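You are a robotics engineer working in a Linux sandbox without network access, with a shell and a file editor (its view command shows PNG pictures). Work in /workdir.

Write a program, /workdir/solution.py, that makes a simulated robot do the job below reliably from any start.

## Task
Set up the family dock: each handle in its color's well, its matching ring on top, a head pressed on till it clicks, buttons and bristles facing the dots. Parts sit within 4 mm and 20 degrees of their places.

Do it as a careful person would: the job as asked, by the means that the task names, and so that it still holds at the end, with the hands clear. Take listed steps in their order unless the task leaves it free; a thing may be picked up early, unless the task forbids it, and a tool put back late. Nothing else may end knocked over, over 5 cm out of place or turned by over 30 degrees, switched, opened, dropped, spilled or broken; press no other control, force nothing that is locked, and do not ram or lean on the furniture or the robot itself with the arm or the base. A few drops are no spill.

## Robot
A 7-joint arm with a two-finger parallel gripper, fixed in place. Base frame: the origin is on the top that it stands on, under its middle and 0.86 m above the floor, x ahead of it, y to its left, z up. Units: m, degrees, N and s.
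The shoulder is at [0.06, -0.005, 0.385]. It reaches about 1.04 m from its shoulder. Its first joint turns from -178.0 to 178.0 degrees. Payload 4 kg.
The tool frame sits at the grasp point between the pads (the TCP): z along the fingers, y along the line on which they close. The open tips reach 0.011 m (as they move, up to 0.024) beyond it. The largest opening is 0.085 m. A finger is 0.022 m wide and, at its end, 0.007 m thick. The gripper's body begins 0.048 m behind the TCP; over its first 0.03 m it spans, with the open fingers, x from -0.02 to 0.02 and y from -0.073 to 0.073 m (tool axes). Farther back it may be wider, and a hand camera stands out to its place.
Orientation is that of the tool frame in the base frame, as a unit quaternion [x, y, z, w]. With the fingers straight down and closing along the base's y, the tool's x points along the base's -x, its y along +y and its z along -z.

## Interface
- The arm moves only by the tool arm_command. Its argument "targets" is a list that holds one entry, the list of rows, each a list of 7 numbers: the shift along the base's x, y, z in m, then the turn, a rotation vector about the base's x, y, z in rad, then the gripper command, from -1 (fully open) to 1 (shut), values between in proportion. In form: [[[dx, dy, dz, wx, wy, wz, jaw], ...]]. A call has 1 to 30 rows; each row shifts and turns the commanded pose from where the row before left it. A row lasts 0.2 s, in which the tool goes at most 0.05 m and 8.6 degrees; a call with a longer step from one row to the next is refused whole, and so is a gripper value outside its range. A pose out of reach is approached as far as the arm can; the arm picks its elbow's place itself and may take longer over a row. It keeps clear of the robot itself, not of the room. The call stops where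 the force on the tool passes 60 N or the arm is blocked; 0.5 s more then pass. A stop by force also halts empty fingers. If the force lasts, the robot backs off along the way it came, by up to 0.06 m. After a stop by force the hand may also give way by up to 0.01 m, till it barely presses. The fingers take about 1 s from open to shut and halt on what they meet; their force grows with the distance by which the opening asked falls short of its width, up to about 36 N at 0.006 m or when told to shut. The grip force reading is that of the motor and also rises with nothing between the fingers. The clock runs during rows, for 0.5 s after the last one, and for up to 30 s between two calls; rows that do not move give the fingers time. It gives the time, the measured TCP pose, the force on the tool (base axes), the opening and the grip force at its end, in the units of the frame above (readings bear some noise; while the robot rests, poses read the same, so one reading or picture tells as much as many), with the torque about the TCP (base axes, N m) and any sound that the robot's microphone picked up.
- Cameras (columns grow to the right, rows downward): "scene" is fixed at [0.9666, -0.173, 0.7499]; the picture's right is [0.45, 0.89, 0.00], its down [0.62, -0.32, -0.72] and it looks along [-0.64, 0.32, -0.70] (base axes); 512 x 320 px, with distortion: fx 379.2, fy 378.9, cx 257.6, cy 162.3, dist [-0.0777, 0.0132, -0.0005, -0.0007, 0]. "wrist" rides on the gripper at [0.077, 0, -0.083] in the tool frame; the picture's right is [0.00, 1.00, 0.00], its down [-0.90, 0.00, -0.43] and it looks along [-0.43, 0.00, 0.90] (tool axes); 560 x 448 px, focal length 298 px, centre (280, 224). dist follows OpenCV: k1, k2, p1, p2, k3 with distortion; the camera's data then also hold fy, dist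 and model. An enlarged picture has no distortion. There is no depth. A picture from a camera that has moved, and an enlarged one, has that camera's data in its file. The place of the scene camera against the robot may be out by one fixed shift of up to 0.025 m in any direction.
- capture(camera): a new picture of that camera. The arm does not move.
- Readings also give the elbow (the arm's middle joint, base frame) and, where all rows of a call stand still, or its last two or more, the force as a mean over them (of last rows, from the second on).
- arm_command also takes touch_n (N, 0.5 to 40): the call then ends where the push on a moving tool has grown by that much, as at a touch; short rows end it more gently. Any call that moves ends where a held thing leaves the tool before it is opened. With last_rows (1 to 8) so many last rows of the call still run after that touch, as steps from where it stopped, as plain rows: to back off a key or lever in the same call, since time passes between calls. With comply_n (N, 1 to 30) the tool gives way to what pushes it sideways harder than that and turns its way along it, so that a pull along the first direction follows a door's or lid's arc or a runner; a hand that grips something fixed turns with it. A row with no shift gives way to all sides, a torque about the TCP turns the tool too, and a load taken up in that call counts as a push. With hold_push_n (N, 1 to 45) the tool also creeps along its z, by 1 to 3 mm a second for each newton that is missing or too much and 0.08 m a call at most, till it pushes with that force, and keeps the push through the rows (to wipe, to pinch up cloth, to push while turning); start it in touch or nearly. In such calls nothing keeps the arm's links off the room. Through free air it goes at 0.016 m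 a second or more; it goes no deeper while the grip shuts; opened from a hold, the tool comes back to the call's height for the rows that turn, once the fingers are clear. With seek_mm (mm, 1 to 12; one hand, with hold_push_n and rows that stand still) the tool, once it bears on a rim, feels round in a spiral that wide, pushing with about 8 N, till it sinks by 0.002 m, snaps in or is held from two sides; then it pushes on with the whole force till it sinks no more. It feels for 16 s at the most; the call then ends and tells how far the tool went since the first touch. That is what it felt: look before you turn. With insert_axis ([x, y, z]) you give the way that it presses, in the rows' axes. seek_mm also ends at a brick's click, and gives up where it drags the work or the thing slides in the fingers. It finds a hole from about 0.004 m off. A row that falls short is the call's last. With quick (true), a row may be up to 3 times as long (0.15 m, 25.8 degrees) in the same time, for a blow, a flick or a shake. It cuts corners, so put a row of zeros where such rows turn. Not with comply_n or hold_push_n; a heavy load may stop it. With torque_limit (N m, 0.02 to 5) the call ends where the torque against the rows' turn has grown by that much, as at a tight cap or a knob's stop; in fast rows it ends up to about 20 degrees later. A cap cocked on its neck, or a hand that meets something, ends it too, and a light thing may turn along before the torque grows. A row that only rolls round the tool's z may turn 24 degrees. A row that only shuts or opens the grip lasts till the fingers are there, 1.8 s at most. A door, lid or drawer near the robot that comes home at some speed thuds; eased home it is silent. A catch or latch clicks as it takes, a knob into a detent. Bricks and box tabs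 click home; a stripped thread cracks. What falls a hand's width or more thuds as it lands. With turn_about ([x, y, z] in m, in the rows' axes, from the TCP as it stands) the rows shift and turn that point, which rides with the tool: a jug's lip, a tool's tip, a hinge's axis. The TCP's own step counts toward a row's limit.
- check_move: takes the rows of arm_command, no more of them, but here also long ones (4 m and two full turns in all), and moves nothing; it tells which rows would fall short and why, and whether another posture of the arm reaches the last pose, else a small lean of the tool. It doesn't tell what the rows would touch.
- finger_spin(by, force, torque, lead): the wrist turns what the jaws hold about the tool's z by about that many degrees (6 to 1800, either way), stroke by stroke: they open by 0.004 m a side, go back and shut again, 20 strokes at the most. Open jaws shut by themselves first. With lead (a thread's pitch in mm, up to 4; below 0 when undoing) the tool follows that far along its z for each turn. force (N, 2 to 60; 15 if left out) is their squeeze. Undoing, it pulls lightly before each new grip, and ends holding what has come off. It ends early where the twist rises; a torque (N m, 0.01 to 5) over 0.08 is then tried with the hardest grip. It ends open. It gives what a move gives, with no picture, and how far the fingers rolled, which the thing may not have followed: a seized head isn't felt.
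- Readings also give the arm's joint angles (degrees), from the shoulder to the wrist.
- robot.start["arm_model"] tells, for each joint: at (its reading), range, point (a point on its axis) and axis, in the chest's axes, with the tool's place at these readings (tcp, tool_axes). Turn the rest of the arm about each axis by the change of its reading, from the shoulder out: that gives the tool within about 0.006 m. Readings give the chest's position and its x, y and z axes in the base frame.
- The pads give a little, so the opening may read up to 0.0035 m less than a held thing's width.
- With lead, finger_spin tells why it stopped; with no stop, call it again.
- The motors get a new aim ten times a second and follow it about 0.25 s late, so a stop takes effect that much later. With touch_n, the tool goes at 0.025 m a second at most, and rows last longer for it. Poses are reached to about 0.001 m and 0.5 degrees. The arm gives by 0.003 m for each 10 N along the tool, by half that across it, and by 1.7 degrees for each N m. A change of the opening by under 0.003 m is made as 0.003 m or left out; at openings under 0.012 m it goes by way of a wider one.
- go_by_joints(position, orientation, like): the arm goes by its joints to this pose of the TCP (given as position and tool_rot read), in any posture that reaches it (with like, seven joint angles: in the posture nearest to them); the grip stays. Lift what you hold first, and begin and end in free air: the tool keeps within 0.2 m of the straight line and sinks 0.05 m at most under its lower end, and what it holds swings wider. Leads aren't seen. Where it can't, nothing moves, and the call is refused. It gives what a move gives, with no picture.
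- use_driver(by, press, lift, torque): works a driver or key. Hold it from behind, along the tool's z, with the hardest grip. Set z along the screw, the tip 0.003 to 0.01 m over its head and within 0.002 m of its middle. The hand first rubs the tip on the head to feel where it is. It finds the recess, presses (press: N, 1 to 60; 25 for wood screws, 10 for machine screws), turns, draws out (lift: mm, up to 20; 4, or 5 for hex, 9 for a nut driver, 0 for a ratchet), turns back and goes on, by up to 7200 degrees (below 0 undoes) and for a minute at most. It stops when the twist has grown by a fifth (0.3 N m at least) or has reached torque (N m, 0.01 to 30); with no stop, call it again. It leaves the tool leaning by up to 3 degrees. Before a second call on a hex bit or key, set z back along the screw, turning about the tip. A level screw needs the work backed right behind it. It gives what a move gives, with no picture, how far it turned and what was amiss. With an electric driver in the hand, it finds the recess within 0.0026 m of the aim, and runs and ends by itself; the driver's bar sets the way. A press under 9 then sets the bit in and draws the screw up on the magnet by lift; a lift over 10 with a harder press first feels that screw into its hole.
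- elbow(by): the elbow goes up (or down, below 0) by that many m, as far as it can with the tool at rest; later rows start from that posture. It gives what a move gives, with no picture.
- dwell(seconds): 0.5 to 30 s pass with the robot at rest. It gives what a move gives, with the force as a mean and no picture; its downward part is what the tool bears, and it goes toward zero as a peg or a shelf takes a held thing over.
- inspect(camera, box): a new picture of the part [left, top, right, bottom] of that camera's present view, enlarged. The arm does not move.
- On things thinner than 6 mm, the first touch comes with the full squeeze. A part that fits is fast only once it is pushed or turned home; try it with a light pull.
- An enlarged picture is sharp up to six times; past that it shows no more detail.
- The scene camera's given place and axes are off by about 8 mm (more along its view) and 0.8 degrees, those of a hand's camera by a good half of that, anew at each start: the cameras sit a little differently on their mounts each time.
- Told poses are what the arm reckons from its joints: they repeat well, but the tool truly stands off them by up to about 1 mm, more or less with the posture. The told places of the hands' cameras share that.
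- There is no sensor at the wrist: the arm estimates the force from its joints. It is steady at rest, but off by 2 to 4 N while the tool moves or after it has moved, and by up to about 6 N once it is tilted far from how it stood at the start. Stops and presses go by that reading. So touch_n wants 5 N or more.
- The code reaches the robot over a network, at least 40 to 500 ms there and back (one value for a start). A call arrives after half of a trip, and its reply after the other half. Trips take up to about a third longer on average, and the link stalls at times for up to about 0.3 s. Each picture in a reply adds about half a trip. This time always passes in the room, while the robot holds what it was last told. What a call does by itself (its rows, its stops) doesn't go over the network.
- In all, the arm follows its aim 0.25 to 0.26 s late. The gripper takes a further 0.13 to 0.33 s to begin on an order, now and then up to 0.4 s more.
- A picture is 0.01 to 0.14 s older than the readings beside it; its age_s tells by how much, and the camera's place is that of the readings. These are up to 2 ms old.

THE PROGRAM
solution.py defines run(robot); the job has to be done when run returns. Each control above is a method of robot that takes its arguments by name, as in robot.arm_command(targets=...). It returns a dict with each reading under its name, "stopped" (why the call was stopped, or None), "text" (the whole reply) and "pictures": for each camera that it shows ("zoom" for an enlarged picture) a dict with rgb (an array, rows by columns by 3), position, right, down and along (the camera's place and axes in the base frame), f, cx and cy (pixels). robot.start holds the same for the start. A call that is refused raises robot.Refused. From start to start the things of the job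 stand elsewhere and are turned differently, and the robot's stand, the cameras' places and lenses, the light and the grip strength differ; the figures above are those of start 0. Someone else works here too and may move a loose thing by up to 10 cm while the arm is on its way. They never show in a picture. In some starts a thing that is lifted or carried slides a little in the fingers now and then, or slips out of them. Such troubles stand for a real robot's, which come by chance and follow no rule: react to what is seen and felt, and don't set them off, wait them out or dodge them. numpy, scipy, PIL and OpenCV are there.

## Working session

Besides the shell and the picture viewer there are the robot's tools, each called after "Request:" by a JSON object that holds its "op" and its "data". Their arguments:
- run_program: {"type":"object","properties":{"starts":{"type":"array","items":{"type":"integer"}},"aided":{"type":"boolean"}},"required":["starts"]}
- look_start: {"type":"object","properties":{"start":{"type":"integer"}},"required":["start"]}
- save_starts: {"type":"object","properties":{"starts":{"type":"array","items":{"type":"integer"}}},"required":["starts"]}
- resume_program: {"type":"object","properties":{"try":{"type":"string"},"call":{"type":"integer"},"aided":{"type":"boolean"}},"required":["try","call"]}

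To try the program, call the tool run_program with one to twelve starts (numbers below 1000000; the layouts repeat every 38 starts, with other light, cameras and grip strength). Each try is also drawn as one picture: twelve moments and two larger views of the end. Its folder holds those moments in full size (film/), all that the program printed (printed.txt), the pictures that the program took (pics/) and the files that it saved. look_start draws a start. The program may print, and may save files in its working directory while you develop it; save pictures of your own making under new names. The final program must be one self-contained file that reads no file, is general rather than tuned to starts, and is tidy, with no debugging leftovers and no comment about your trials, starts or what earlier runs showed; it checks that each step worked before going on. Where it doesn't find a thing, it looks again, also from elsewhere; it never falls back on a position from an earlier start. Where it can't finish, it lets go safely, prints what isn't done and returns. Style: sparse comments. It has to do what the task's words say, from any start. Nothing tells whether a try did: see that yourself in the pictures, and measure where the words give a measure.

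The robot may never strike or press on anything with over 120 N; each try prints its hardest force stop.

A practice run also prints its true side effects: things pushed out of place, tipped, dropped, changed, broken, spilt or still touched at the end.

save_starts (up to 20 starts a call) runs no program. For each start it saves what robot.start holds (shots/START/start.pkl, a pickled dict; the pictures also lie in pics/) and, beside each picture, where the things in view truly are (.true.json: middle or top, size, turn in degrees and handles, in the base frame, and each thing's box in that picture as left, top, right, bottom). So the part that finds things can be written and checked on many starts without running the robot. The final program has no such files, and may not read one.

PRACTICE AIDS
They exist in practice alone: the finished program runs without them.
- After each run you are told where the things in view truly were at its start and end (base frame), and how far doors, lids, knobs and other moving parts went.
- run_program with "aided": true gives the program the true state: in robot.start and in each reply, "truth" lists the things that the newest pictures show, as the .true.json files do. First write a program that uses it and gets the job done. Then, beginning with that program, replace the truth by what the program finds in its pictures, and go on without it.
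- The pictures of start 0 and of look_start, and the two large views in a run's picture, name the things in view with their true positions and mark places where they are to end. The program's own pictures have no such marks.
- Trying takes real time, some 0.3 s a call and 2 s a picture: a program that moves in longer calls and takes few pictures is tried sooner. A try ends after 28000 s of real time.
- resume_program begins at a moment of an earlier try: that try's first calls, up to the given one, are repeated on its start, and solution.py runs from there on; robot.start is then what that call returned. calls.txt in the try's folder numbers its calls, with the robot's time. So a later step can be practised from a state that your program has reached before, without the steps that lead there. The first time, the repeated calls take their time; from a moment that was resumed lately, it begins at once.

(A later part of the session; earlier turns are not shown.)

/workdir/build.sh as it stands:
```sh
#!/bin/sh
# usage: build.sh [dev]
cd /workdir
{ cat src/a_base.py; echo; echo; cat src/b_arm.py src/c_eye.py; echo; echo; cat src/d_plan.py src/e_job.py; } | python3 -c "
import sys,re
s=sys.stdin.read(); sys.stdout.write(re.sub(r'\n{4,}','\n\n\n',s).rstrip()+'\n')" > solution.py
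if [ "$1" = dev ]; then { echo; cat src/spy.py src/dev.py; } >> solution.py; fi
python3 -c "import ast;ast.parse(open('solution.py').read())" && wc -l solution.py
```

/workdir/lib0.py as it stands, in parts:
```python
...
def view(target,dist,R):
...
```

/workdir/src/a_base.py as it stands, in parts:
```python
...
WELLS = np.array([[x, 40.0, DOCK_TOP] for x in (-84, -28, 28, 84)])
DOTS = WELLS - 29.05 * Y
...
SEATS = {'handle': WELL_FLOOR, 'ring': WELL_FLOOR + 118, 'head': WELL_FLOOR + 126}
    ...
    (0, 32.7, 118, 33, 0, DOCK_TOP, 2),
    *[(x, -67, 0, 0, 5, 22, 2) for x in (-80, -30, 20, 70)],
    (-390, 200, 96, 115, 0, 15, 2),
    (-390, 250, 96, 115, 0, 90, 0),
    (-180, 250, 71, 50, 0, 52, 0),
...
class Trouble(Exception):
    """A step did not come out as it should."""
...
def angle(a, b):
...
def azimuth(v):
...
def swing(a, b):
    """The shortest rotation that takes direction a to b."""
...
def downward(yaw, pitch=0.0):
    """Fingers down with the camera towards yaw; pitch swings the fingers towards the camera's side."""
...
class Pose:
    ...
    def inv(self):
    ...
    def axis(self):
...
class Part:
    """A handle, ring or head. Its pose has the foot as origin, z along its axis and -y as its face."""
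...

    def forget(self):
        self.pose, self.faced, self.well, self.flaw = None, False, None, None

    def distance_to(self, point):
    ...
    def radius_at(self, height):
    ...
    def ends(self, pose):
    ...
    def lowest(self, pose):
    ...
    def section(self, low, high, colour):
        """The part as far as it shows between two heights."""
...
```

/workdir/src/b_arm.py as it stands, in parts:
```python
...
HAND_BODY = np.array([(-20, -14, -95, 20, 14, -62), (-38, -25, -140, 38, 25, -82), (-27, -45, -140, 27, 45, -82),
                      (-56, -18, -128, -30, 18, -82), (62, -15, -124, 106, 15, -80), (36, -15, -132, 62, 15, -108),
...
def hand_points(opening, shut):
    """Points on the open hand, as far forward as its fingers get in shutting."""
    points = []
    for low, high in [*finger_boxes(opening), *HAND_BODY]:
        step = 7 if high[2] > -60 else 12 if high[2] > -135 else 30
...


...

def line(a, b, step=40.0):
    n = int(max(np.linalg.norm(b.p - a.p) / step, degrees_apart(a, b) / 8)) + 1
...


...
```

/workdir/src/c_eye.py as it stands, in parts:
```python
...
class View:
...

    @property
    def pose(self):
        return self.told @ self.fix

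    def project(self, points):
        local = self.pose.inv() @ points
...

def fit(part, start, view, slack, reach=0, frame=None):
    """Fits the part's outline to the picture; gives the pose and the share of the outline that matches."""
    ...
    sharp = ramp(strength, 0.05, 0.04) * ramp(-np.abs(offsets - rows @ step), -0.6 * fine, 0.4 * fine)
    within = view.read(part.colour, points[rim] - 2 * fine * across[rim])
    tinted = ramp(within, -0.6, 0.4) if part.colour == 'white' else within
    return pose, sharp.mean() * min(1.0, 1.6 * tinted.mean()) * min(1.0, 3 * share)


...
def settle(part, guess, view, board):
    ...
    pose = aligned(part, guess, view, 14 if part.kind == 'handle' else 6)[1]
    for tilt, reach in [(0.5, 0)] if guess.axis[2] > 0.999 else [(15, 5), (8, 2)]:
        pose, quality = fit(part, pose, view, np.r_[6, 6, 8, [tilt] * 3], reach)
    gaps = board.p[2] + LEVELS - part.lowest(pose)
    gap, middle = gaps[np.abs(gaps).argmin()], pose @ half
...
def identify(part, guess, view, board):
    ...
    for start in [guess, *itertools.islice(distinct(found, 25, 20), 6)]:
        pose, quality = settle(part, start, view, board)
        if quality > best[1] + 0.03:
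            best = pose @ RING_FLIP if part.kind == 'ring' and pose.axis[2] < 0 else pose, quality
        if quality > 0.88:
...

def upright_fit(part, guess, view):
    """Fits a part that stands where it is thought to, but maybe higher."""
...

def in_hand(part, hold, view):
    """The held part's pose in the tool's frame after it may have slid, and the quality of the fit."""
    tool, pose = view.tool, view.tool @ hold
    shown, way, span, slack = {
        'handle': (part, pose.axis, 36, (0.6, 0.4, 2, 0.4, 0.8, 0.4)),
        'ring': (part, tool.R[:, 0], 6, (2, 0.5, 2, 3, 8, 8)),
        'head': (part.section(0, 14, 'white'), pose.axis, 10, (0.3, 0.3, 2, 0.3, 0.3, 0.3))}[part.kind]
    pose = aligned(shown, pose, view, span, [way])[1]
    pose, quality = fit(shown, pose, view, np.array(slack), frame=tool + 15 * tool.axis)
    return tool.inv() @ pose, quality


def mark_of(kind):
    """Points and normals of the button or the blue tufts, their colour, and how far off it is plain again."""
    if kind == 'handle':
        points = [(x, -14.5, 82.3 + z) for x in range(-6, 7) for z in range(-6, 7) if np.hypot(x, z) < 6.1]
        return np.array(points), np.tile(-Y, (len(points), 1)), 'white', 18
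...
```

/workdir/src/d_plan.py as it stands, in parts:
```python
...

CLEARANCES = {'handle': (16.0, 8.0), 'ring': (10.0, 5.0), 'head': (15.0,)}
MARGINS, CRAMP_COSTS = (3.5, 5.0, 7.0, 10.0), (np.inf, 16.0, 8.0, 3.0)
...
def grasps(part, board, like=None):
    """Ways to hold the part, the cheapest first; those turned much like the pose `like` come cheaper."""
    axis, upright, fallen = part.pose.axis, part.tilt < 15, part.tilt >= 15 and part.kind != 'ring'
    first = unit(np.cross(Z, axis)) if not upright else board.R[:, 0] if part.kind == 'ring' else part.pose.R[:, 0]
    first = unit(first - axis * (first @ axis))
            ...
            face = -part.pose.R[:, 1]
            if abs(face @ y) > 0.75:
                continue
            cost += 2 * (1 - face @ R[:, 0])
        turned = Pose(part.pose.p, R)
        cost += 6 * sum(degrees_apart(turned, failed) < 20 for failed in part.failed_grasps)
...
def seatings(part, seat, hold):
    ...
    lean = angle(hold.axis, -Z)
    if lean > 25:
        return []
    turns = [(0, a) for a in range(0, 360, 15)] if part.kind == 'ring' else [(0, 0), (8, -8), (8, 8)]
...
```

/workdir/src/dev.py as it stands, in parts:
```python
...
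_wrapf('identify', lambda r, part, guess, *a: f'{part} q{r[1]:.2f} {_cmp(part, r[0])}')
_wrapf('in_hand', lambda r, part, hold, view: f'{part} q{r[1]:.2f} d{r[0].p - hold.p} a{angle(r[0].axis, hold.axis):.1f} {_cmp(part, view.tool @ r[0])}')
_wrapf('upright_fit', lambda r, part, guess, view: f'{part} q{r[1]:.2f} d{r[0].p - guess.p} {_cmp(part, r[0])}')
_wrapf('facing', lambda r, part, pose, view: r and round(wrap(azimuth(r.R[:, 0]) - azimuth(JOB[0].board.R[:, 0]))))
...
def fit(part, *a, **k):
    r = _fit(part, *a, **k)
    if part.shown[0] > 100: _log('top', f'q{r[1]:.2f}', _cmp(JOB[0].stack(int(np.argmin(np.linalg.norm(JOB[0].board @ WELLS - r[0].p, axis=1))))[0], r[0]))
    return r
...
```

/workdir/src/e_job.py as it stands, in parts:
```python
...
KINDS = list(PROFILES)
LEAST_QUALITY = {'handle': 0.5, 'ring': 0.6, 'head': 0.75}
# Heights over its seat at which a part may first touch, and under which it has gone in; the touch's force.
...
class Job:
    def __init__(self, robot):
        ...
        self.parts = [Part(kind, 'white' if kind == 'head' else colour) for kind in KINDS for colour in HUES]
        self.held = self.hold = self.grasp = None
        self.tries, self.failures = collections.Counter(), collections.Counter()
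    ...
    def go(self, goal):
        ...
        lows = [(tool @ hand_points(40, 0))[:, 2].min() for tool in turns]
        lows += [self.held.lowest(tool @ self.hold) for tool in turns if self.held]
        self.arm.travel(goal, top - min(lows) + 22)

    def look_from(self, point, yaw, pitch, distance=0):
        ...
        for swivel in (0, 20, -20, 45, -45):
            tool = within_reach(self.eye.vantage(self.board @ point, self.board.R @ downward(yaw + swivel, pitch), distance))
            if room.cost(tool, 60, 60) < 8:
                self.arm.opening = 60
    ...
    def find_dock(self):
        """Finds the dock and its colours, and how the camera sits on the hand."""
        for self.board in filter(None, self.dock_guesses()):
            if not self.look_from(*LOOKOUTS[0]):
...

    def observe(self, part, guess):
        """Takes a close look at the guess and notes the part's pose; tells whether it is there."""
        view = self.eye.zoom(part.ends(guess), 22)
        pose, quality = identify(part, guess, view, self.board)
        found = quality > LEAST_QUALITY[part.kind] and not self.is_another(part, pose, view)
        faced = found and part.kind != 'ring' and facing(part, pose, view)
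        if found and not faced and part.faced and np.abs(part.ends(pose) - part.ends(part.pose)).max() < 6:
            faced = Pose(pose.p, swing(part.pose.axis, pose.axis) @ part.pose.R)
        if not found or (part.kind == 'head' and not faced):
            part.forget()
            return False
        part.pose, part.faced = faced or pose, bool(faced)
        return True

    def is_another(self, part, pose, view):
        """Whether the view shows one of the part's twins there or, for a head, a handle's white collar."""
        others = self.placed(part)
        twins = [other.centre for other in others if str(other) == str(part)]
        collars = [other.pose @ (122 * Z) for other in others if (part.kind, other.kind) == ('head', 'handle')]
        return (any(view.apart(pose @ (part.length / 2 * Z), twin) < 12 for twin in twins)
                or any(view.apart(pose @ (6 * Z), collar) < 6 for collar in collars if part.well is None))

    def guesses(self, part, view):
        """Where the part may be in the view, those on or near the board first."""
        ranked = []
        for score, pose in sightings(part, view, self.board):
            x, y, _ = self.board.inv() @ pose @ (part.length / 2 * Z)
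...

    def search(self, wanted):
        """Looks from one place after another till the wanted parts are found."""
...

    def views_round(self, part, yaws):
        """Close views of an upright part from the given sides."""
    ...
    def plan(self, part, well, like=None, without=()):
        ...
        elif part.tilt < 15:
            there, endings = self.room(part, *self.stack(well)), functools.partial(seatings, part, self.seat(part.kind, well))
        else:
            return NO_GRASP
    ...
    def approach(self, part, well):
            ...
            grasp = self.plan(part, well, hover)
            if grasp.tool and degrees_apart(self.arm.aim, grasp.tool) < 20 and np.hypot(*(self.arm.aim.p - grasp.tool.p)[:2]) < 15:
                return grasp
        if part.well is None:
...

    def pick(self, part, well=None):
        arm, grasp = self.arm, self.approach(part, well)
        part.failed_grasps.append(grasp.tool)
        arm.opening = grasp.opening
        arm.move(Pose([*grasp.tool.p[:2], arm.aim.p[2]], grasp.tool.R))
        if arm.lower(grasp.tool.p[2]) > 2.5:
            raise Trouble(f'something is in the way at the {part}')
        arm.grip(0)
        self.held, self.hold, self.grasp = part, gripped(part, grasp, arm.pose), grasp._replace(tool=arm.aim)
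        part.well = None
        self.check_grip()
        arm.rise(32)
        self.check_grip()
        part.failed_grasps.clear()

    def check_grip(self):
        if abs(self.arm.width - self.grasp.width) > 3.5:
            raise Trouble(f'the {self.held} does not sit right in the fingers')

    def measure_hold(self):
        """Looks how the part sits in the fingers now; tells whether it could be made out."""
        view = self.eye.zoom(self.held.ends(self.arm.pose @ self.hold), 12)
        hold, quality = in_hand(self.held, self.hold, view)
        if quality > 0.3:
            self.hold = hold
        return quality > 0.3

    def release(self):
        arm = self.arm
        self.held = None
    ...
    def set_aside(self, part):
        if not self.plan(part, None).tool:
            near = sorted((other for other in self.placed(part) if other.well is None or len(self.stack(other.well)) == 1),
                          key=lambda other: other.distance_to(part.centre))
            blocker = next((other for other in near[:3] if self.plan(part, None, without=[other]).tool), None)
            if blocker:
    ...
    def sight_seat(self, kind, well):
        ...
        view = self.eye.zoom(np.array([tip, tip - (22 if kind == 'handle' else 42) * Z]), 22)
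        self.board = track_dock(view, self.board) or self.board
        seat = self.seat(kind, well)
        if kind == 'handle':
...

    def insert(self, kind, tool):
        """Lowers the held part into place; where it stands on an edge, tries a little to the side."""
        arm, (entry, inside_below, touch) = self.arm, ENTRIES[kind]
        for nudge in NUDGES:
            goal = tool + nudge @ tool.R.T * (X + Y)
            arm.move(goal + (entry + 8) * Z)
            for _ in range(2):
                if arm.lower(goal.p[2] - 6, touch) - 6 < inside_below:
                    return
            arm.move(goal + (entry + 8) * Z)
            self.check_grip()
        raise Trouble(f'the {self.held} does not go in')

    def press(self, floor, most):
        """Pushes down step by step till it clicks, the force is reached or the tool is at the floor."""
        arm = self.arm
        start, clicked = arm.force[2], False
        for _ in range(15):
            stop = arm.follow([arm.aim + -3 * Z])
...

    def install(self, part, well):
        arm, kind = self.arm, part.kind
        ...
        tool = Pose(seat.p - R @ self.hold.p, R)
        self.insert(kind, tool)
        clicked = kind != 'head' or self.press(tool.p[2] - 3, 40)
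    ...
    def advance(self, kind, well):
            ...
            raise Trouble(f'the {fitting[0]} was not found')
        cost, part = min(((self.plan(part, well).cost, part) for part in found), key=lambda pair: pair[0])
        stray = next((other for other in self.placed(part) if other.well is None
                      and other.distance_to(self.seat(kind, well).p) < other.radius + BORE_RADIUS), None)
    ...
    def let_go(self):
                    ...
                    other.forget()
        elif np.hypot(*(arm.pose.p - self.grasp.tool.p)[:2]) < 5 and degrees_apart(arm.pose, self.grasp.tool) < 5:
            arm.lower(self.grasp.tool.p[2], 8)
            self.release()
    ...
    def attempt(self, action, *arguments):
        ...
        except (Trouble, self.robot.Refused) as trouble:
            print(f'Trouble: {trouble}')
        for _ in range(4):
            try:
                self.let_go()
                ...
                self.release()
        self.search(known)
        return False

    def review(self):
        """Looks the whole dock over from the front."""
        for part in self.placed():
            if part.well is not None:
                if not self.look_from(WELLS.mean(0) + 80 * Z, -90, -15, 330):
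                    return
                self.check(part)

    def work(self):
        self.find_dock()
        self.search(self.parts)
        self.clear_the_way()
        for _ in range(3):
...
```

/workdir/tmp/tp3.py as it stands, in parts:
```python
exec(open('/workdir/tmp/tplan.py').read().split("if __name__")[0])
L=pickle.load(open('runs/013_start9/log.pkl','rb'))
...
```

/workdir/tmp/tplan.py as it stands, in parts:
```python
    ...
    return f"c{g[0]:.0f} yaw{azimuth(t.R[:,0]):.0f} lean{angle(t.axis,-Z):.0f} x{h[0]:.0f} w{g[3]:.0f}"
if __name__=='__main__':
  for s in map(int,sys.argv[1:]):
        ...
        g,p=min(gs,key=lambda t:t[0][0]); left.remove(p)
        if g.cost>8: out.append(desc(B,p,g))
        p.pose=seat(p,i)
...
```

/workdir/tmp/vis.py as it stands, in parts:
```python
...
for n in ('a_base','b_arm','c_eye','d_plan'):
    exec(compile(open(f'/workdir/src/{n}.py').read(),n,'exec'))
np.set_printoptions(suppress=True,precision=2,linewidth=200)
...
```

```bash
cd /workdir && cp -r src tmp/src_015 && python3 - <<'E'
def sub(f, a, b, n=1):
    s = open(f).read()
    assert s.count(a) >= 1, (f, a)
    assert n != 1 or s.count(a) == 1, (f, a, s.count(a))
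    open(f, 'w').write(s.replace(a, b))
A, B, C, D, E = (f'src/{n}.py' for n in ('a_base', 'b_arm', 'c_eye', 'd_plan', 'e_job'))
sub(A, """    *[(x, -67, 0, 0, 5, 22, 2) for x in (-80, -30, 20, 70)],
""", """    *[(x, -67, 0, 0, 5, 22, 2) for x in (-80, -30, 20, 70)],
    *[(x, y, 0, 0, 3, 24, 2) for x in (170, 235) for y in (-66, 78)],
""")
sub(B, '''    """Points on the open hand, as far forward as its fingers get in shutting."""
    points = []
    for low, high in [*finger_boxes(opening), *HAND_BODY]:''', '''    """Points on the open hand and on its pads half shut, as far forward as the fingers get in shutting."""
    points = []
    for low, high in [*finger_boxes(opening), *finger_boxes((opening + shut) / 2)[::6], *HAND_BODY]:''')
sub(C, """    within = view.read(part.colour, points[rim] - 2 * fine * across[rim])
    tinted = ramp(within, -0.6, 0.4) if part.colour == 'white' else within
    return pose, sharp.mean() * min(1.0, 1.6 * tinted.mean()) * min(1.0, 3 * share)
""", """    tint = tinted(part, pose, view, points[rim] - 2 * fine * across[rim])
    return pose, sharp.mean() * min(1.0, 1.6 * tint) * min(1.0, 3 * share)
""")
sub(C, """def fit(part, start, view, slack, reach=0, frame=None):""", '''def tinted(part, pose, view, spots):
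    """How well the spots show the part's colour; glare and a handle's white collar don't count."""
    likeness = view.read(part.colour, spots)
    if part.colour == 'white':
        return ramp(likeness, -0.6, 0.4).mean()
    telling = (view.read('tones', spots).min(1) < 0.93) & ((pose.inv() @ spots)[:, 2] < 117)
    return likeness[telling].sum() / (telling.sum() + 2)


def fit(part, start, view, slack, reach=0, frame=None):''')
sub(C, """    for tilt, reach in [(0.5, 0)] if guess.axis[2] > 0.999 else [(15, 5), (8, 2)]:
        pose, quality = fit(part, pose, view, np.r_[6, 6, 8, [tilt] * 3], reach)
""", """    tilt = 3 if abs(guess.axis[2]) < 0.15 and part.kind != 'ring' else 15
    for slack, reach in [((0.5, 0.5, 0.5), 0)] if guess.axis[2] > 0.999 else [((tilt, tilt, 15), 5), ((tilt, tilt, 8), 2)]:
        pose, quality = fit(part, pose, view, np.r_[6, 6, 8, slack], reach)
""")
sub(C, """        pose, quality = settle(part, start, view, board)
        if quality > best[1] + 0.03:""", """        pose, quality = settle(part, start, view, board)
        quality -= 0.15 * (part.kind != 'ring' and 8 < angle(pose.axis, Z) < 76)
        if quality > best[1] + 0.03:""")
sub(C, """def upright_fit(part, guess, view):""", '''def shows_tufts(pose, view):
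    """Whether a speck of blue lies where a head at the pose has its bristles."""
    spots = pose @ (63 * Z) + shifts_within(12, 1, view.pose.R.T[:2])
    return 0.01 < view.read('blue', spots).mean() < 0.3


def overlap(part, pose, others, view):
    """The share of the part's length that the view shows before or behind the other parts."""
    own, shared = view.project(np.linspace(*part.ends(pose), 8)), np.zeros(8, bool)
    for other in others:
        heights = np.linspace(0, other.length, 24)
        gaps = np.linalg.norm(own[:, None] - view.project(other.pose @ np.outer(heights, Z)), axis=2)
        shared |= (gaps * view.grain(other.centre) < np.maximum(other.radius_at(heights), 7) + 2).any(1)
    return shared.mean()


def upright_fit(part, guess, view):''')
sub(D, "'head': (15.0,)}", "'head': (15.0, 8.0)}")
sub(D, """            if abs(face @ y) > 0.75:
                continue
            cost += 2 * (1 - face @ R[:, 0])
""", """            if abs(face @ y) > (0.75 if part.kind == 'handle' else 0.52):  # else the links pinch the bristles
                continue
            cost += (2 if part.kind == 'handle' else 5) * (1 - face @ R[:, 0])
""")
sub(D, "    if lean > 25:\n", "    if lean > (31 if part.kind == 'head' else 25):\n")
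E
cd tmp && sed -i 's/if g.cost>8: out.append(desc(B,p,g))/if g.cost>0: out.append(desc(B,p,g))/' tplan.py && (python3 tplan.py $(seq 0 2 37) > o1.txt 2>&1 &  python3 tplan.py $(seq 1 2 37) > o2.txt 2>&1; wait); cat o1.txt o2.txt | grep heads | sort -n | sed "s/ w15//g; s/'//g"
```

```text
0 heads [c4 yaw-60 lean0 x0, c8 yaw-60 lean8 x4, c8 yaw-60 lean8 x4, c8 yaw-60 lean8 x4] 3.1
1 heads [c4 yaw-60 lean0 x0, c8 yaw-60 lean8 x4, c8 yaw-60 lean8 x4, c24 yaw60 lean22 x10] 3.7
2 heads [c4 yaw-60 lean0 x0, c8 yaw-60 lean8 x4, c8 yaw-60 lean8 x4, c8 yaw-60 lean8 x4] 7.6
3 heads [c4 yaw-60 lean0 x0, c8 yaw-60 lean8 x4, c8 yaw-60 lean8 x4, c23 yaw60 lean8 x4] 1.6
4 heads [c4 yaw-60 lean0 x0, c8 yaw-60 lean8 x4, c8 yaw-60 lean8 x4, c16 yaw-120 lean22 x-10] 3.2
5 heads [c4 yaw-60 lean0 x0, c8 yaw-60 lean8 x4, c8 yaw-60 lean8 x4, c24 yaw60 lean22 x10] 1.5
6 heads [c4 yaw-60 lean0 x0, c8 yaw-60 lean8 x4, c8 yaw-60 lean8 x4, c23 yaw60 lean8 x4] 6.2
7 heads [c4 yaw-60 lean0 x0, c8 yaw-60 lean8 x4, c8 yaw-60 lean8 x4, c23 yaw60 lean8 x4] 1.9
8 heads [c4 yaw-60 lean0 x0, c8 yaw-60 lean8 x4, c8 yaw-60 lean8 x4, c23 yaw60 lean8 x4] 6.7
9 heads [c4 yaw-60 lean0 x0, c8 yaw-60 lean8 x4, c8 yaw-60 lean8 x4, c17 yaw-120 lean22 x-10] 5.7
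10 heads [c4 yaw-60 lean0 x0, c8 yaw-60 lean8 x4, c8 yaw-60 lean8 x4, c17 yaw-120 lean22 x-10] 2.5
11 heads [c4 yaw-60 lean0 x0, c8 yaw-60 lean8 x4, c8 yaw-60 lean8 x4, c16 yaw-120 lean22 x-10] 2.7
12 heads [c4 yaw-60 lean0 x0, c14 yaw-60 lean22 x10, NONE, c15 yaw-120 lean22 x-10] 2.9
13 heads [c4 yaw-60 lean0 x0, c8 yaw-60 lean8 x4, c8 yaw-60 lean8 x4, c8 yaw-60 lean8 x4] 2.6
14 heads [c4 yaw-60 lean0 x0, c8 yaw-60 lean8 x4, c8 yaw-60 lean8 x4, c16 yaw-120 lean22 x-10] 2.1
15 heads [c4 yaw-60 lean0 x0, c8 yaw-60 lean8 x4, c8 yaw-60 lean8 x4, c16 yaw-120 lean22 x-10] 4.4
16 heads [c4 yaw-60 lean0 x0, c8 yaw-60 lean8 x4, c8 yaw-60 lean8 x4, c23 yaw60 lean8 x4] 2.2
17 heads [c4 yaw-60 lean0 x0, c8 yaw-60 lean8 x4, c8 yaw-60 lean8 x4, c24 yaw60 lean22 x10] 5.4
18 heads [c4 yaw-60 lean0 x0, c8 yaw-60 lean8 x4, c8 yaw-60 lean8 x4, c24 yaw60 lean22 x10] 3.7
19 heads [c4 yaw-60 lean0 x0, c8 yaw-60 lean8 x4, c8 yaw-60 lean8 x4, c24 yaw60 lean22 x10] 2.2
20 heads [c4 yaw-60 lean0 x0, c8 yaw-60 lean8 x4, c8 yaw-60 lean8 x4, c23 yaw60 lean8 x4] 2.7
21 heads [c4 yaw-60 lean0 x0, c8 yaw-60 lean8 x4, c8 yaw-60 lean8 x4, c23 yaw60 lean8 x4] 2.6
22 heads [c4 yaw-60 lean0 x0, c8 yaw-60 lean8 x4, c8 yaw-60 lean8 x4, c23 yaw60 lean8 x4] 2.8
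23 heads [c4 yaw-60 lean0 x0, c8 yaw-60 lean8 x4, c8 yaw-60 lean8 x4, c23 yaw60 lean8 x4] 6.9
24 heads [c4 yaw-60 lean0 x0, c8 yaw-60 lean8 x4, c8 yaw-60 lean8 x4, c23 yaw60 lean8 x4] 4.5
25 heads [c4 yaw-60 lean0 x0, c8 yaw-60 lean8 x4, c8 yaw-60 lean8 x4, c23 yaw60 lean8 x4] 4.7
26 heads [c4 yaw-60 lean0 x0, c8 yaw-60 lean8 x4, c8 yaw-60 lean8 x4, c23 yaw60 lean8 x4] 8.4
27 heads [c4 yaw-60 lean0 x0, c8 yaw-60 lean8 x4, c8 yaw-60 lean8 x4, c24 yaw60 lean22 x10] 3.5
28 heads [c4 yaw-60 lean0 x0, c8 yaw-60 lean8 x4, c8 yaw-60 lean8 x4, c23 yaw60 lean8 x4] 3.7
29 heads [c4 yaw-60 lean0 x0, c8 yaw-60 lean8 x4, c8 yaw-60 lean8 x4, c8 yaw-60 lean8 x4] 6.4
30 heads [c4 yaw-60 lean0 x0, c8 yaw-60 lean8 x4, c8 yaw-60 lean8 x4, c17 yaw-120 lean22 x-10] 5.2
31 heads [c4 yaw-60 lean0 x0, c8 yaw-60 lean8 x4, c8 yaw-60 lean8 x4, c23 yaw60 lean8 x4] 6.9
32 heads [c4 yaw-60 lean0 x0, c8 yaw-60 lean8 x4, c8 yaw-60 lean8 x4, c23 yaw60 lean8 x4] 4.9
33 heads [c4 yaw-60 lean0 x0, c8 yaw-60 lean8 x4, c8 yaw-60 lean8 x4, c8 yaw-60 lean8 x4] 4.6
34 heads [c4 yaw-60 lean0 x0, c8 yaw-60 lean8 x4, c8 yaw-60 lean8 x4, c24 yaw60 lean22 x10] 4.2
35 heads [c4 yaw-60 lean0 x0, c8 yaw-60 lean8 x4, c8 yaw-60 lean8 x4, c24 yaw60 lean22 x10] 4.3
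36 heads [c4 yaw-60 lean0 x0, c8 yaw-60 lean8 x4, c8 yaw-60 lean8 x4, c23 yaw60 lean8 x4] 2.9
37 heads [c4 yaw-60 lean0 x0, c8 yaw-60 lean8 x4, c8 yaw-60 lean8 x4, c16 yaw-120 lean22 x-10] 3.3
```

```bash
cd /workdir/tmp && cat > tp4.py <<'E'
import sys
exec(open('/workdir/tmp/tplan.py').read().split("if __name__")[0])
for s in map(int,sys.argv[1:]):
    row=[]
    for order in ((3,2,1,0),(0,1,2,3)):
        B,parts=layout(s); parts=parts[:8]
        seat=lambda p,i: B@Pose([*WELLS[i][:2],SEATS[p.kind]])
        oth=lambda p:[q for q in parts if q is not p]
        for i,p in enumerate(parts[:4]): p.pose=seat(p,i)
        left=parts[4:]; out=[]
        for i in order:
            gs=[(plan_grasp(p,B,Room(B,oth(p)),Room(B,[q for q in oth(p) if q is not parts[i]]),partial(seatings,p,seat(p,i))),p) for p in left]
            g,p=min(gs,key=lambda t:t[0][0]+0.2*t[1].distance_to(seat(t[1],3).p)); left.remove(p)
            out.append(desc(B,p,g).replace('yaw','').replace('lean','L').split(' x')[0])
            p.pose=seat(p,i)
        row.append(', '.join(out))
    print(s,f'{B.p[:2].round()} {azimuth(B.R[:,0]):.0f}',' || '.join(row))
E
(python3 tp4.py $(seq 0 2 37) > o1.txt 2>&1 &  python3 tp4.py $(seq 1 2 37) > o2.txt 2>&1; wait); cat o1.txt o2.txt | sort -n
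```

```text
0 [480. 195.] 0 c4 -60 L0, c8 -60 L8, c8 -60 L8, c8 -60 L8 || c4 -60 L0, c9 -120 L0, c12 -120 L0, c9 -120 L8
1 [166. 513.] 45 c4 -60 L0, c8 -60 L8, c8 -60 L8, c24 60 L22 || c4 -60 L0, c13 -60 L8, c13 -60 L8, NONE
2 [430. 245.] 0 c4 -60 L0, c8 -60 L8, c8 -60 L8, c8 -60 L8 || c4 -60 L0, c13 -60 L8, c13 -60 L8, c13 -60 L8
3 [480. 245.] 0 c4 -60 L0, c8 -60 L8, c8 -60 L8, c23 60 L8 || c4 -60 L0, c13 -60 L8, c13 -60 L8, c25 -75 L22
4 [530. 195.] 0 c4 -60 L0, c8 -60 L8, c8 -60 L8, c16 -120 L22 || c4 -60 L0, c12 -120 L0, c9 -120 L8, NONE
5 [166. 513.] 45 c4 -60 L0, c8 -60 L8, c8 -60 L8, c24 60 L22 || c4 -60 L0, c13 -60 L8, c13 -60 L8, NONE
6 [480. 245.] 0 c4 -60 L0, c8 -60 L8, c8 -60 L8, c23 60 L8 || c4 -60 L0, c13 -60 L8, c13 -60 L8, c25 -75 L22
7 [480. 245.] 0 c4 -60 L0, c8 -60 L8, c8 -60 L8, c23 60 L8 || c4 -60 L0, c13 -60 L8, c13 -60 L8, c25 -75 L22
8 [480. 245.] 0 c4 -60 L0, c8 -60 L8, c8 -60 L8, c23 60 L8 || c4 -60 L0, c13 -60 L8, c13 -60 L8, c25 -75 L22
9 [201. 477.] 45 c4 -60 L0, c8 -60 L8, c8 -60 L8, c17 -120 L22 || c4 -60 L0, c13 -60 L8, c9 -120 L0, NONE
10 [201. 477.] 45 c4 -60 L0, c8 -60 L8, c8 -60 L8, c17 -120 L22 || c4 -60 L0, c13 -60 L8, c9 -120 L0, NONE
11 [530. 195.] 0 c4 -60 L0, c8 -60 L8, c8 -60 L8, c16 -120 L22 || c4 -60 L0, c12 -120 L0, c9 -120 L8, NONE
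12 [236. 513.] 45 c4 -60 L0, c14 -60 L22, NONE, c15 -120 L22 || c4 -60 L0, NONE, NONE, NONE
13 [430. 245.] 0 c4 -60 L0, c8 -60 L8, c8 -60 L8, c8 -60 L8 || c4 -60 L0, c13 -60 L8, c13 -60 L8, c13 -60 L8
14 [530. 195.] 0 c4 -60 L0, c8 -60 L8, c8 -60 L8, c16 -120 L22 || c4 -60 L0, c12 -120 L0, c9 -120 L8, NONE
15 [530. 195.] 0 c4 -60 L0, c8 -60 L8, c8 -60 L8, c16 -120 L22 || c4 -60 L0, c12 -120 L0, c9 -120 L8, NONE
16 [480. 245.] 0 c4 -60 L0, c8 -60 L8, c8 -60 L8, c23 60 L8 || c4 -60 L0, c13 -60 L8, c13 -60 L8, c25 -75 L22
17 [166. 513.] 45 c4 -60 L0, c8 -60 L8, c8 -60 L8, c24 60 L22 || c4 -60 L0, c13 -60 L8, c13 -60 L8, NONE
18 [166. 513.] 45 c4 -60 L0, c8 -60 L8, c8 -60 L8, c24 60 L22 || c4 -60 L0, c13 -60 L8, c13 -60 L8, NONE
19 [166. 513.] 45 c4 -60 L0, c8 -60 L8, c8 -60 L8, c24 60 L22 || c4 -60 L0, c13 -60 L8, c13 -60 L8, NONE
20 [480. 245.] 0 c4 -60 L0, c8 -60 L8, c8 -60 L8, c23 60 L8 || c4 -60 L0, c13 -60 L8, c13 -60 L8, c25 -75 L22
21 [480. 245.] 0 c4 -60 L0, c8 -60 L8, c8 -60 L8, c23 60 L8 || c4 -60 L0, c13 -60 L8, c13 -60 L8, c25 -75 L22
22 [480. 245.] 0 c4 -60 L0, c8 -60 L8, c8 -60 L8, c23 60 L8 || c4 -60 L0, c13 -60 L8, c13 -60 L8, c25 -75 L22
23 [480. 245.] 0 c4 -60 L0, c8 -60 L8, c8 -60 L8, c23 60 L8 || c4 -60 L0, c13 -60 L8, c13 -60 L8, c25 -75 L22
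24 [480. 245.] 0 c4 -60 L0, c8 -60 L8, c8 -60 L8, c23 60 L8 || c4 -60 L0, c13 -60 L8, c13 -60 L8, c25 -75 L22
25 [480. 245.] 0 c4 -60 L0, c8 -60 L8, c8 -60 L8, c23 60 L8 || c4 -60 L0, c13 -60 L8, c13 -60 L8, c25 -75 L22
26 [480. 245.] 0 c4 -60 L0, c8 -60 L8, c8 -60 L8, c23 60 L8 || c4 -60 L0, c13 -60 L8, c13 -60 L8, c25 -75 L22
27 [166. 513.] 45 c4 -60 L0, c8 -60 L8, c8 -60 L8, c24 60 L22 || c4 -60 L0, c13 -60 L8, c13 -60 L8, NONE
28 [480. 245.] 0 c4 -60 L0, c8 -60 L8, c8 -60 L8, c23 60 L8 || c4 -60 L0, c13 -60 L8, c13 -60 L8, c25 -75 L22
29 [430. 245.] 0 c4 -60 L0, c8 -60 L8, c8 -60 L8, c8 -60 L8 || c4 -60 L0, c13 -60 L8, c13 -60 L8, c13 -60 L8
30 [201. 477.] 45 c4 -60 L0, c8 -60 L8, c8 -60 L8, c17 -120 L22 || c4 -60 L0, c13 -60 L8, c9 -120 L0, NONE
31 [480. 245.] 0 c4 -60 L0, c8 -60 L8, c8 -60 L8, c23 60 L8 || c4 -60 L0, c13 -60 L8, c13 -60 L8, c25 -75 L22
32 [480. 245.] 0 c4 -60 L0, c8 -60 L8, c8 -60 L8, c23 60 L8 || c4 -60 L0, c13 -60 L8, c13 -60 L8, c25 -75 L22
33 [ 245. -430.] -90 c4 -60 L0, c8 -60 L8, c8 -60 L8, c8 -60 L8 || c4 -60 L0, c9 -120 L0, c9 -120 L8, c9 -120 L8
34 [166. 513.] 45 c4 -60 L0, c8 -60 L8, c8 -60 L8, c24 60 L22 || c4 -60 L0, c13 -60 L8, c13 -60 L8, NONE
35 [166. 513.] 45 c4 -60 L0, c8 -60 L8, c8 -60 L8, c24 60 L22 || c4 -60 L0, c13 -60 L8, c13 -60 L8, NONE
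36 [480. 245.] 0 c4 -60 L0, c8 -60 L8, c8 -60 L8, c23 60 L8 || c4 -60 L0, c13 -60 L8, c13 -60 L8, c25 -75 L22
37 [530. 195.] 0 c4 -60 L0, c8 -60 L8, c8 -60 L8, c16 -120 L22 || c4 -60 L0, c12 -120 L0, c9 -120 L8, NONE
```

```bash
cd /workdir/tmp && sed -i 's/for order in ((3,2,1,0),(0,1,2,3)):/for order in ((3,2,1,0),):/; s/t\[0\]\[0\]+0.2\*t\[1\].distance_to(seat(t\[1\],3).p)/(t[0][0]>25,t[0][0]-0.5*t[1].distance_to(SHOULDER))/' tp4.py && sed -i "s/out.append(desc(B,p,g)/out.append(str((B.inv()@p.pose).p[:2].round())+desc(B,p,g)/" tp4.py && python3 tp4.py 0 1 2 3 4 9 12 33
```

```text
0 [480. 195.] 0 [235.  78.]c4 -120 L0, [170.  78.]c8 -60 L8, [235. -66.]c25 -60 L0, [170. -66.]c8 -60 L8
1 [166. 513.] 45 [170.  78.]c4 -60 L0, [235.  78.]c15 -120 L22, [235. -66.]c25 -60 L0, [170. -66.]c8 -60 L8
2 [430. 245.] 0 [235.  78.]c5 -60 L8, [170.  78.]c8 -60 L8, [235. -66.]c25 -60 L0, [170. -66.]c8 -60 L8
3 [480. 245.] 0 [235.  78.]c13 -75 L15, [170.  78.]c8 -60 L8, [235. -66.]c25 -60 L0, [170. -66.]c8 -60 L8
4 [530. 195.] 0 [235. -66.]c4 -120 L0, [170.  78.]c8 -60 L8, [235.  78.]c15 -120 L22, [170. -66.]c8 -60 L8
9 [201. 477.] 45 [235. -66.]c4 -120 L0, [170.  78.]c8 -60 L8, [235.  78.]c15 -120 L22, [170. -66.]c8 -60 L8
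12 [236. 513.] 45 [170.  78.]c15 60 L8, [235.  78.]c15 -120 L22, [170. -66.]c8 -60 L8, [235. -66.]c14 -60 L22
33 [ 245. -430.] -90 [235.  78.]c4 -120 L0, [170.  78.]c8 -60 L8, [235. -66.]c25 -60 L0, [170. -66.]c8 -60 L8
```

```bash
cd /workdir/tmp && cat > tp5.py <<'E'
import sys
exec(open('/workdir/tmp/tplan.py').read().split("if __name__")[0])
for s in map(int,sys.argv[1:]):
    B,parts=layout(s); parts=parts[:8]
    seat=lambda p,i: B@Pose([*WELLS[i][:2],SEATS[p.kind]])
    for i,p in enumerate(parts[:4]): p.pose=seat(p,i)
    H=parts[4:]; N=['NF','FF','NB','FB']; t0=time.time()
    @functools.cache
    def c(left,k):
        i=len(left)-1; p=H[k]
        o=parts[:4]+[H[j] for j in left if j!=k]+[Part('head','white',seat(p,w)) for w in range(i+1,4)]
        g=plan_grasp(p,B,Room(B,o),Room(B,[q for q in o if q is not parts[i]]),partial(seatings,p,seat(p,i)))
        return g.cost,desc(B,p,g).replace('yaw','').replace('lean','L').split(' x')[0]
    res=[]
    for perm in itertools.permutations(range(4)):
        cs=[c(tuple(sorted(perm[j:])),perm[j]) for j in range(4)]
        res.append((sum(x[0] for x in cs),', '.join(N[k]+' '+x[1] for k,x in zip(perm,cs))))
    res.sort()
    print(s,B.p[:2].round(),round(time.time()-t0)); [print('   ',round(a),b) for a,b in res[:3]]
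E
(python3 tp5.py 0 1 2 3 > o1.txt & python3 tp5.py 4 9 12 33 > o2.txt; wait); cat o1.txt o2.txt
```

```text
0 [480. 195.] 2
    28 NB c4 -60 L0, FB c8 -60 L8, NF c8 -60 L8, FF c8 -60 L8
    28 NB c4 -60 L0, NF c8 -60 L8, FB c8 -60 L8, FF c8 -60 L8
    28 NB c4 -60 L0, NF c8 -60 L8, FF c8 -60 L8, FB c8 -60 L8
1 [166. 513.] 2
    35 NB c4 -60 L0, FB c15 -120 L22, NF c8 -60 L8, FF c8 -60 L8
    44 NB c4 -60 L0, NF c8 -60 L8, FB c23 60 L22, FF c8 -60 L8
    44 NF c4 -60 L0, NB c8 -60 L8, FB c23 60 L22, FF c8 -60 L8
2 [430. 245.] 2
    28 NB c4 -60 L0, FB c8 -60 L8, NF c8 -60 L8, FF c8 -60 L8
    28 NB c4 -60 L0, NF c8 -60 L8, FB c8 -60 L8, FF c8 -60 L8
    28 NB c4 -60 L0, NF c8 -60 L8, FF c8 -60 L8, FB c8 -60 L8
3 [480. 245.] 2
    35 NB c4 -60 L0, FB c15 -120 L22, NF c8 -60 L8, FF c8 -60 L8
    36 NB c4 -60 L0, NF c8 -60 L8, FB c16 -120 L22, FF c8 -60 L8
    36 NF c4 -60 L0, NB c8 -60 L8, FB c16 -120 L22, FF c8 -60 L8
4 [530. 195.] 2
    35 NB c4 -60 L0, FB c15 -120 L22, NF c8 -60 L8, FF c8 -60 L8
    35 NB c4 -60 L0, NF c8 -60 L8, FB c15 -120 L22, FF c8 -60 L8
    35 NF c4 -60 L0, NB c8 -60 L8, FB c15 -120 L22, FF c8 -60 L8
9 [201. 477.] 2
    35 NB c4 -60 L0, FB c15 -120 L22, NF c8 -60 L8, FF c8 -60 L8
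    35 NB c4 -60 L0, NF c8 -60 L8, FB c15 -120 L22, FF c8 -60 L8
    35 NF c4 -60 L0, NB c8 -60 L8, FB c15 -120 L22, FF c8 -60 L8
12 [236. 513.] 2
    53 NB c15 60 L8, FB c15 -120 L22, NF c8 -60 L8, FF c14 -60 L22
    53 NB c15 60 L8, NF c8 -60 L8, FB c15 -120 L22, FF c14 -60 L22
    53 NB c15 60 L8, NF c8 -60 L8, FF c14 -60 L22, FB c15 -120 L22
33 [ 245. -430.] 2
    28 NB c4 -60 L0, FB c8 -60 L8, NF c8 -60 L8, FF c8 -60 L8
    28 NB c4 -60 L0, NF c8 -60 L8, FB c8 -60 L8, FF c8 -60 L8
    28 NB c4 -60 L0, NF c8 -60 L8, FF c8 -60 L8, FB c8 -60 L8
```

```bash
cd /workdir && cat > tmp/sub.py <<'E'
def sub(f, a, b, n=1):
    s = open(f).read()
    assert s.count(a) >= 1, (f, a)
    assert n != 1 or s.count(a) == 1, (f, a, s.count(a))
    open(f, 'w').write(s.replace(a, b))
def between(f, a, b, new):
    s = open(f).read(); i = s.index(a); j = s.index(b, i)
    open(f, 'w').write(s[:i] + new + s[j:])
A, B, C, D, E = (f'/workdir/src/{n}.py' for n in ('a_base', 'b_arm', 'c_eye', 'd_plan', 'e_job'))
E
python3 - <<'EOF'
exec(open('tmp/sub.py').read())
sub(E, "'head': 0.75}", "'head': 0.55}")
sub(E, """        lows += [self.held.lowest(tool @ self.hold) for tool in turns if self.held]
""", """        lows += [self.held.lowest(tool @ self.hold) - self.held.length / 6 for tool in turns if self.held]
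""")
sub(E, """            tool = within_reach(self.eye.vantage(self.board @ point, self.board.R @ downward(yaw + swivel, pitch), distance))
""", """            R = self.board.R @ downward(yaw + swivel, pitch)
            tool = within_reach(self.eye.vantage(self.board @ point, R, distance))
""")
between(E, "        for self.board in filter(", "    def observe(", '''        for guess in filter(None, self.dock_guesses()):
            self.board = guess
            if not self.look_from(*LOOKOUTS[0]):
                continue
            self.board = spot_dock(self.eye.glance(), guess @ WELLS.mean(0), 200)
            views = [self.dock_view() for way in DOCK_VIEWS if self.board and self.look_from(WELLS.mean(0), *way)]
            if len(views) > 2:
                slack = np.r_[30, 30, 1, 1e-3, 1e-3, 5, 6, 6, 6, 0.6, 0.6, 0.6]
                self.board, fix, share = fit_dock(views, self.board, slack, (18, 18, 2, 1.2, 0.8))
                if share > 0.7:
                    self.eye.fix, self.colours = fix, well_colours(views, self.board)
                    return
        raise Trouble('the dock was not found')

    def dock_view(self):
        return self.eye.zoom(self.board @ np.r_[WELLS, DOTS], 22)

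    def follow_dock(self, view):
        """Takes up any creep of the board that the view shows."""
        board = track_dock(view, self.board) or self.board
        for part in self.placed():
            if part.well is not None:
                part.pose = board @ self.board.inv() @ part.pose
        self.board = board

''')
between(E, "    def observe(", "    def guesses(", '''    def observe(self, part, guess):
        """Takes a close look at the guess and notes the part's pose; tells whether it is there."""
        view = self.eye.zoom(part.ends(guess), 22)
        pose, quality = identify(part, guess, view, self.board)
        found = quality > LEAST_QUALITY[part.kind]
        stayed = found and part.pose and np.abs(part.ends(pose) - part.ends(part.pose)).max() < 6
        if found and not stayed and part.kind == 'head':
            found = shows_tufts(pose, view) and not self.is_another(part, pose, view)
        if not found:
            part.forget()
            return False
        faced = part.kind != 'ring' and facing(part, pose, view)
        if not faced and stayed and part.faced:
            faced = Pose(pose.p, swing(part.pose.axis, pose.axis) @ part.pose.R)
        part.pose, part.faced = faced or pose, bool(faced)
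        return True

    def is_another(self, part, pose, view):
        """Whether what looks like a head there may be a part that is known already."""
        if part.kind != 'head':
            return False
        others, centre = self.placed(part), pose @ (part.length / 2 * Z)
        return (any(view.apart(centre, other.centre) < 12 for other in others if other.kind == 'head')
                or overlap(part, pose, others, view) > 0.7)

''')
between(E, "    def search(", "    def views_round(", '''    def search(self, wanted, near=None):
        """Looks from one place after another till the wanted parts are found."""
        nearby = [] if near is None else [(self.board.inv() @ near * (X + Y), yaw, 0, 330) for yaw in (-90, 90)]
        for lookout in nearby + LOOKOUTS:
            missing = [part for part in wanted if not part.pose]
            if missing and self.look_from(*lookout):
                view, pools = self.eye.glance(), {}
                for part in missing:
                    pool = pools.setdefault(str(part), self.guesses(part, view))
                    for guess in itertools.islice(pool, 3):
                        if self.observe(part, guess):
                            break

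''')
sub(E, """            there, endings = self.room(part, *self.stack(well)), functools.partial(seatings, part, self.seat(part.kind, well))
""", """            there = self.room(part, *self.stack(well))
            endings = functools.partial(seatings, part, self.seat(part.kind, well))
""")
sub(E, """            if grasp.tool and degrees_apart(self.arm.aim, grasp.tool) < 20 and np.hypot(*(self.arm.aim.p - grasp.tool.p)[:2]) < 15:
""", """            if grasp.tool and is_over(self.arm.aim, grasp.tool, 15, 20):
""")
sub(E, """        elif np.hypot(*(arm.pose.p - self.grasp.tool.p)[:2]) < 5 and degrees_apart(arm.pose, self.grasp.tool) < 5:
""", """        elif is_over(arm.pose, self.grasp.tool, 5, 5):
""")
sub(B, """def line(a, b, step=40.0):""", """def is_over(a, b, reach, degrees):
    return np.hypot(*(a.p - b.p)[:2]) < reach and degrees_apart(a, b) < degrees


def line(a, b, step=40.0):""")
between(E, "    def pick(", "    def release(", '''    def pick(self, part, well=None):
        arm, grasp = self.arm, self.approach(part, well)
        part.failed_grasps.append(grasp.tool)
        arm.opening = grasp.opening
        arm.move(Pose([*grasp.tool.p[:2], arm.aim.p[2]], grasp.tool.R))
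        deeper = 4 * part.fallen
        above = arm.lower(grasp.tool.p[2] - deeper) - deeper
        if above > 2.5:
            raise Trouble(f'something is in the way at the {part}')
        if part.fallen:
            arm.move(Pose([*arm.aim.p[:2], arm.pose.p[2] + 1], arm.aim.R))
        arm.grip(0)
        self.held, self.hold, self.grasp = part, gripped(part, grasp, arm.pose), grasp._replace(tool=arm.aim)
        self.girth, part.well = grasp.width, None
        self.check_grip(5 if part.fallen else 3.5)
        self.girth = arm.width
        arm.rise(32)
        self.check_grip()
        part.failed_grasps.clear()

    def check_grip(self, tolerance=2.5):
        if abs(self.arm.width - self.girth) > tolerance:
            raise Trouble(f'the {self.held} does not sit right in the fingers')

    def measure_hold(self):
        """Looks how the part sits in the fingers now."""
        self.hold = in_hand(self.held, self.hold, self.eye.zoom(self.held.ends(self.arm.pose @ self.hold), 12))

''')
sub(E, "self.held = self.hold = self.grasp = None", "self.held = self.hold = self.grasp = self.girth = None")
sub(E, """            near = sorted((other for other in self.placed(part) if other.well is None or len(self.stack(other.well)) == 1),
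                          key=lambda other: other.distance_to(part.centre))
""", """            loose = [other for other in self.placed(part) if other.well is None or len(self.stack(other.well)) == 1]
            near = sorted(loose, key=lambda other: other.distance_to(part.centre))
""")
sub(E, "        self.board = track_dock(view, self.board) or self.board\n        seat", "        self.follow_dock(view)\n        seat")
between(E, "    def insert(", "    def press(", '''    def insert(self, kind, tool):
        """Lowers the held part into place; where it stands on an edge, tries a little to the side."""
        arm, (entry, inside_below, touch) = self.arm, ENTRIES[kind]
        arm.move(Pose([*tool.p[:2], arm.aim.p[2]], tool.R))
        for nudge in NUDGES:
            goal = tool + nudge @ tool.R.T * (X + Y)
            arm.move(goal + (entry + 8) * Z)
            for _ in range(2):
                above = arm.lower(goal.p[2] - 14, touch) - 14
                if above < -12:
                    raise Trouble(f'the {self.held} meets nothing')
                if above < inside_below:
                    return
            arm.move(goal + (entry + 8) * Z)
            self.check_grip()
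        raise Trouble(f'the {self.held} does not go in')

''')
between(E, "    def install(", "        self.insert(kind, tool)", '''    def seating(self, well, like=None):
        """The tool's pose that seats the held part, turned much like the pose `like` if it can be."""
        options = seatings(self.held, self.seat(self.held.kind, well), self.hold)
        options = [(cost + (degrees_apart(tool, like) / 4 if like else 0), tool) for cost, tool in options]
        tool = best_of(options, self.room(*self.stack(well)), self.grasp)[1]
        if not tool:
            raise Trouble(f'the {self.held} cannot be seated as it is held')
        return tool

    def install(self, part, well):
        kind = part.kind
        self.pick(part, well)
        self.go(self.seating(well) + (ENTRIES[kind][0] + 45) * Z)
        self.check_grip()
        self.measure_hold()
        R, seat = self.seating(well, self.arm.aim).R, self.sight_seat(kind, well)
        tool = Pose(seat.p - R @ self.hold.p, R)
''')
sub(E, """        cost, part = min(((self.plan(part, well).cost, part) for part in found), key=lambda pair: pair[0])
""", """        # Those at the back and next to the dock go first, while there is the most room.
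        found.sort(key=lambda part: self.board.inv() @ part.centre @ (X - 2 * Y))
        cost, part = min(((self.plan(part, well).cost, part) for part in found), key=lambda pair: max(pair[0], 25))
""")
sub(E, """            print(f'Trouble: {trouble}')
""", """            print(f'Trouble: {trouble}')
        place = self.arm.pose.p
""")
sub(E, "        self.search(known)\n", "        self.search(known, place)\n")
between(E, "    def review(", "    def work(", '''    def review(self):
        """Looks the whole dock over from the front."""
        front = (WELLS.mean(0) + 80 * Z, -90, -15, 330)
        if not self.look_from(*front):
            return
        self.follow_dock(self.dock_view())
        for part in self.placed():
            shows = part.well is not None and (part.kind != 'ring' or part is self.stack(part.well)[-1])
            if shows and self.look_from(*front):
                self.check(part)

''')
sub(A, """    def forget(self):""", """    @property
    def fallen(self):
        return self.kind != 'ring' and self.tilt >= 15

    def forget(self):""")
sub(D, """    axis, upright, fallen = part.pose.axis, part.tilt < 15, part.tilt >= 15 and part.kind != 'ring'
""", """    axis, upright, fallen = part.pose.axis, part.tilt < 15, part.fallen
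""")
between(C, "def in_hand(", "def mark_of(", '''def in_hand(part, hold, view):
    """The held part's pose in the tool's frame, with any slide or twist that the picture shows."""
    tool, start = view.tool, view.tool @ hold
    shown, way, span, slack = {
        'handle': (part, start.axis, 36, (0.6, 0.4, 2, 0.4, 0.8, 0.4)),
        'ring': (part, tool.R[:, 0], 6, (2, 0.5, 2, 3, 8, 8)),
        'head': (part.section(0, 14, 'white'), start.axis, 10, (0.3, 0.3, 2, 0.3, 0.3, 0.3))}[part.kind]
    pose = aligned(shown, start, view, span, [way])[1]
    pose, quality = fit(shown, pose, view, np.array(slack), frame=tool + 15 * tool.axis)
    if quality < 0.3:
        pose = start
    faced = part.kind != 'ring' and facing(part, pose, view)
    return tool.inv() @ (faced if faced and degrees_apart(faced, pose) > 10 else pose)


''')
EOF
python3 - <<'EOF'
exec(open('/workdir/tmp/sub.py').read())
F='/workdir/src/dev.py'
between(F, "_wrapf('in_hand'", "_wrapf('upright_fit'", """_wrapf('in_hand', lambda r, part, hold, view: f'{part} q{LASTQ[0]:.2f} d{r.p - hold.p} a{angle(r.axis, hold.axis):.1f}/{degrees_apart(r, hold):.0f} {_cmp(part, view.tool @ r)}')
_wrapf('track_dock', lambda r, view, board: r and (board.inv() @ r @ WELLS.mean(0) - WELLS.mean(0))[:2])
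_wrapf('shows_tufts', lambda r, *a: r)
LASTQ = [0]
""")
sub(F, "    r = _fit(part, *a, **k)\n", "    r = _fit(part, *a, **k); LASTQ[0] = r[1]\n")
EOF
./build.sh dev; grep -n "def " src/e_job.py | wc -l
```

```text
1680 solution.py
43
```

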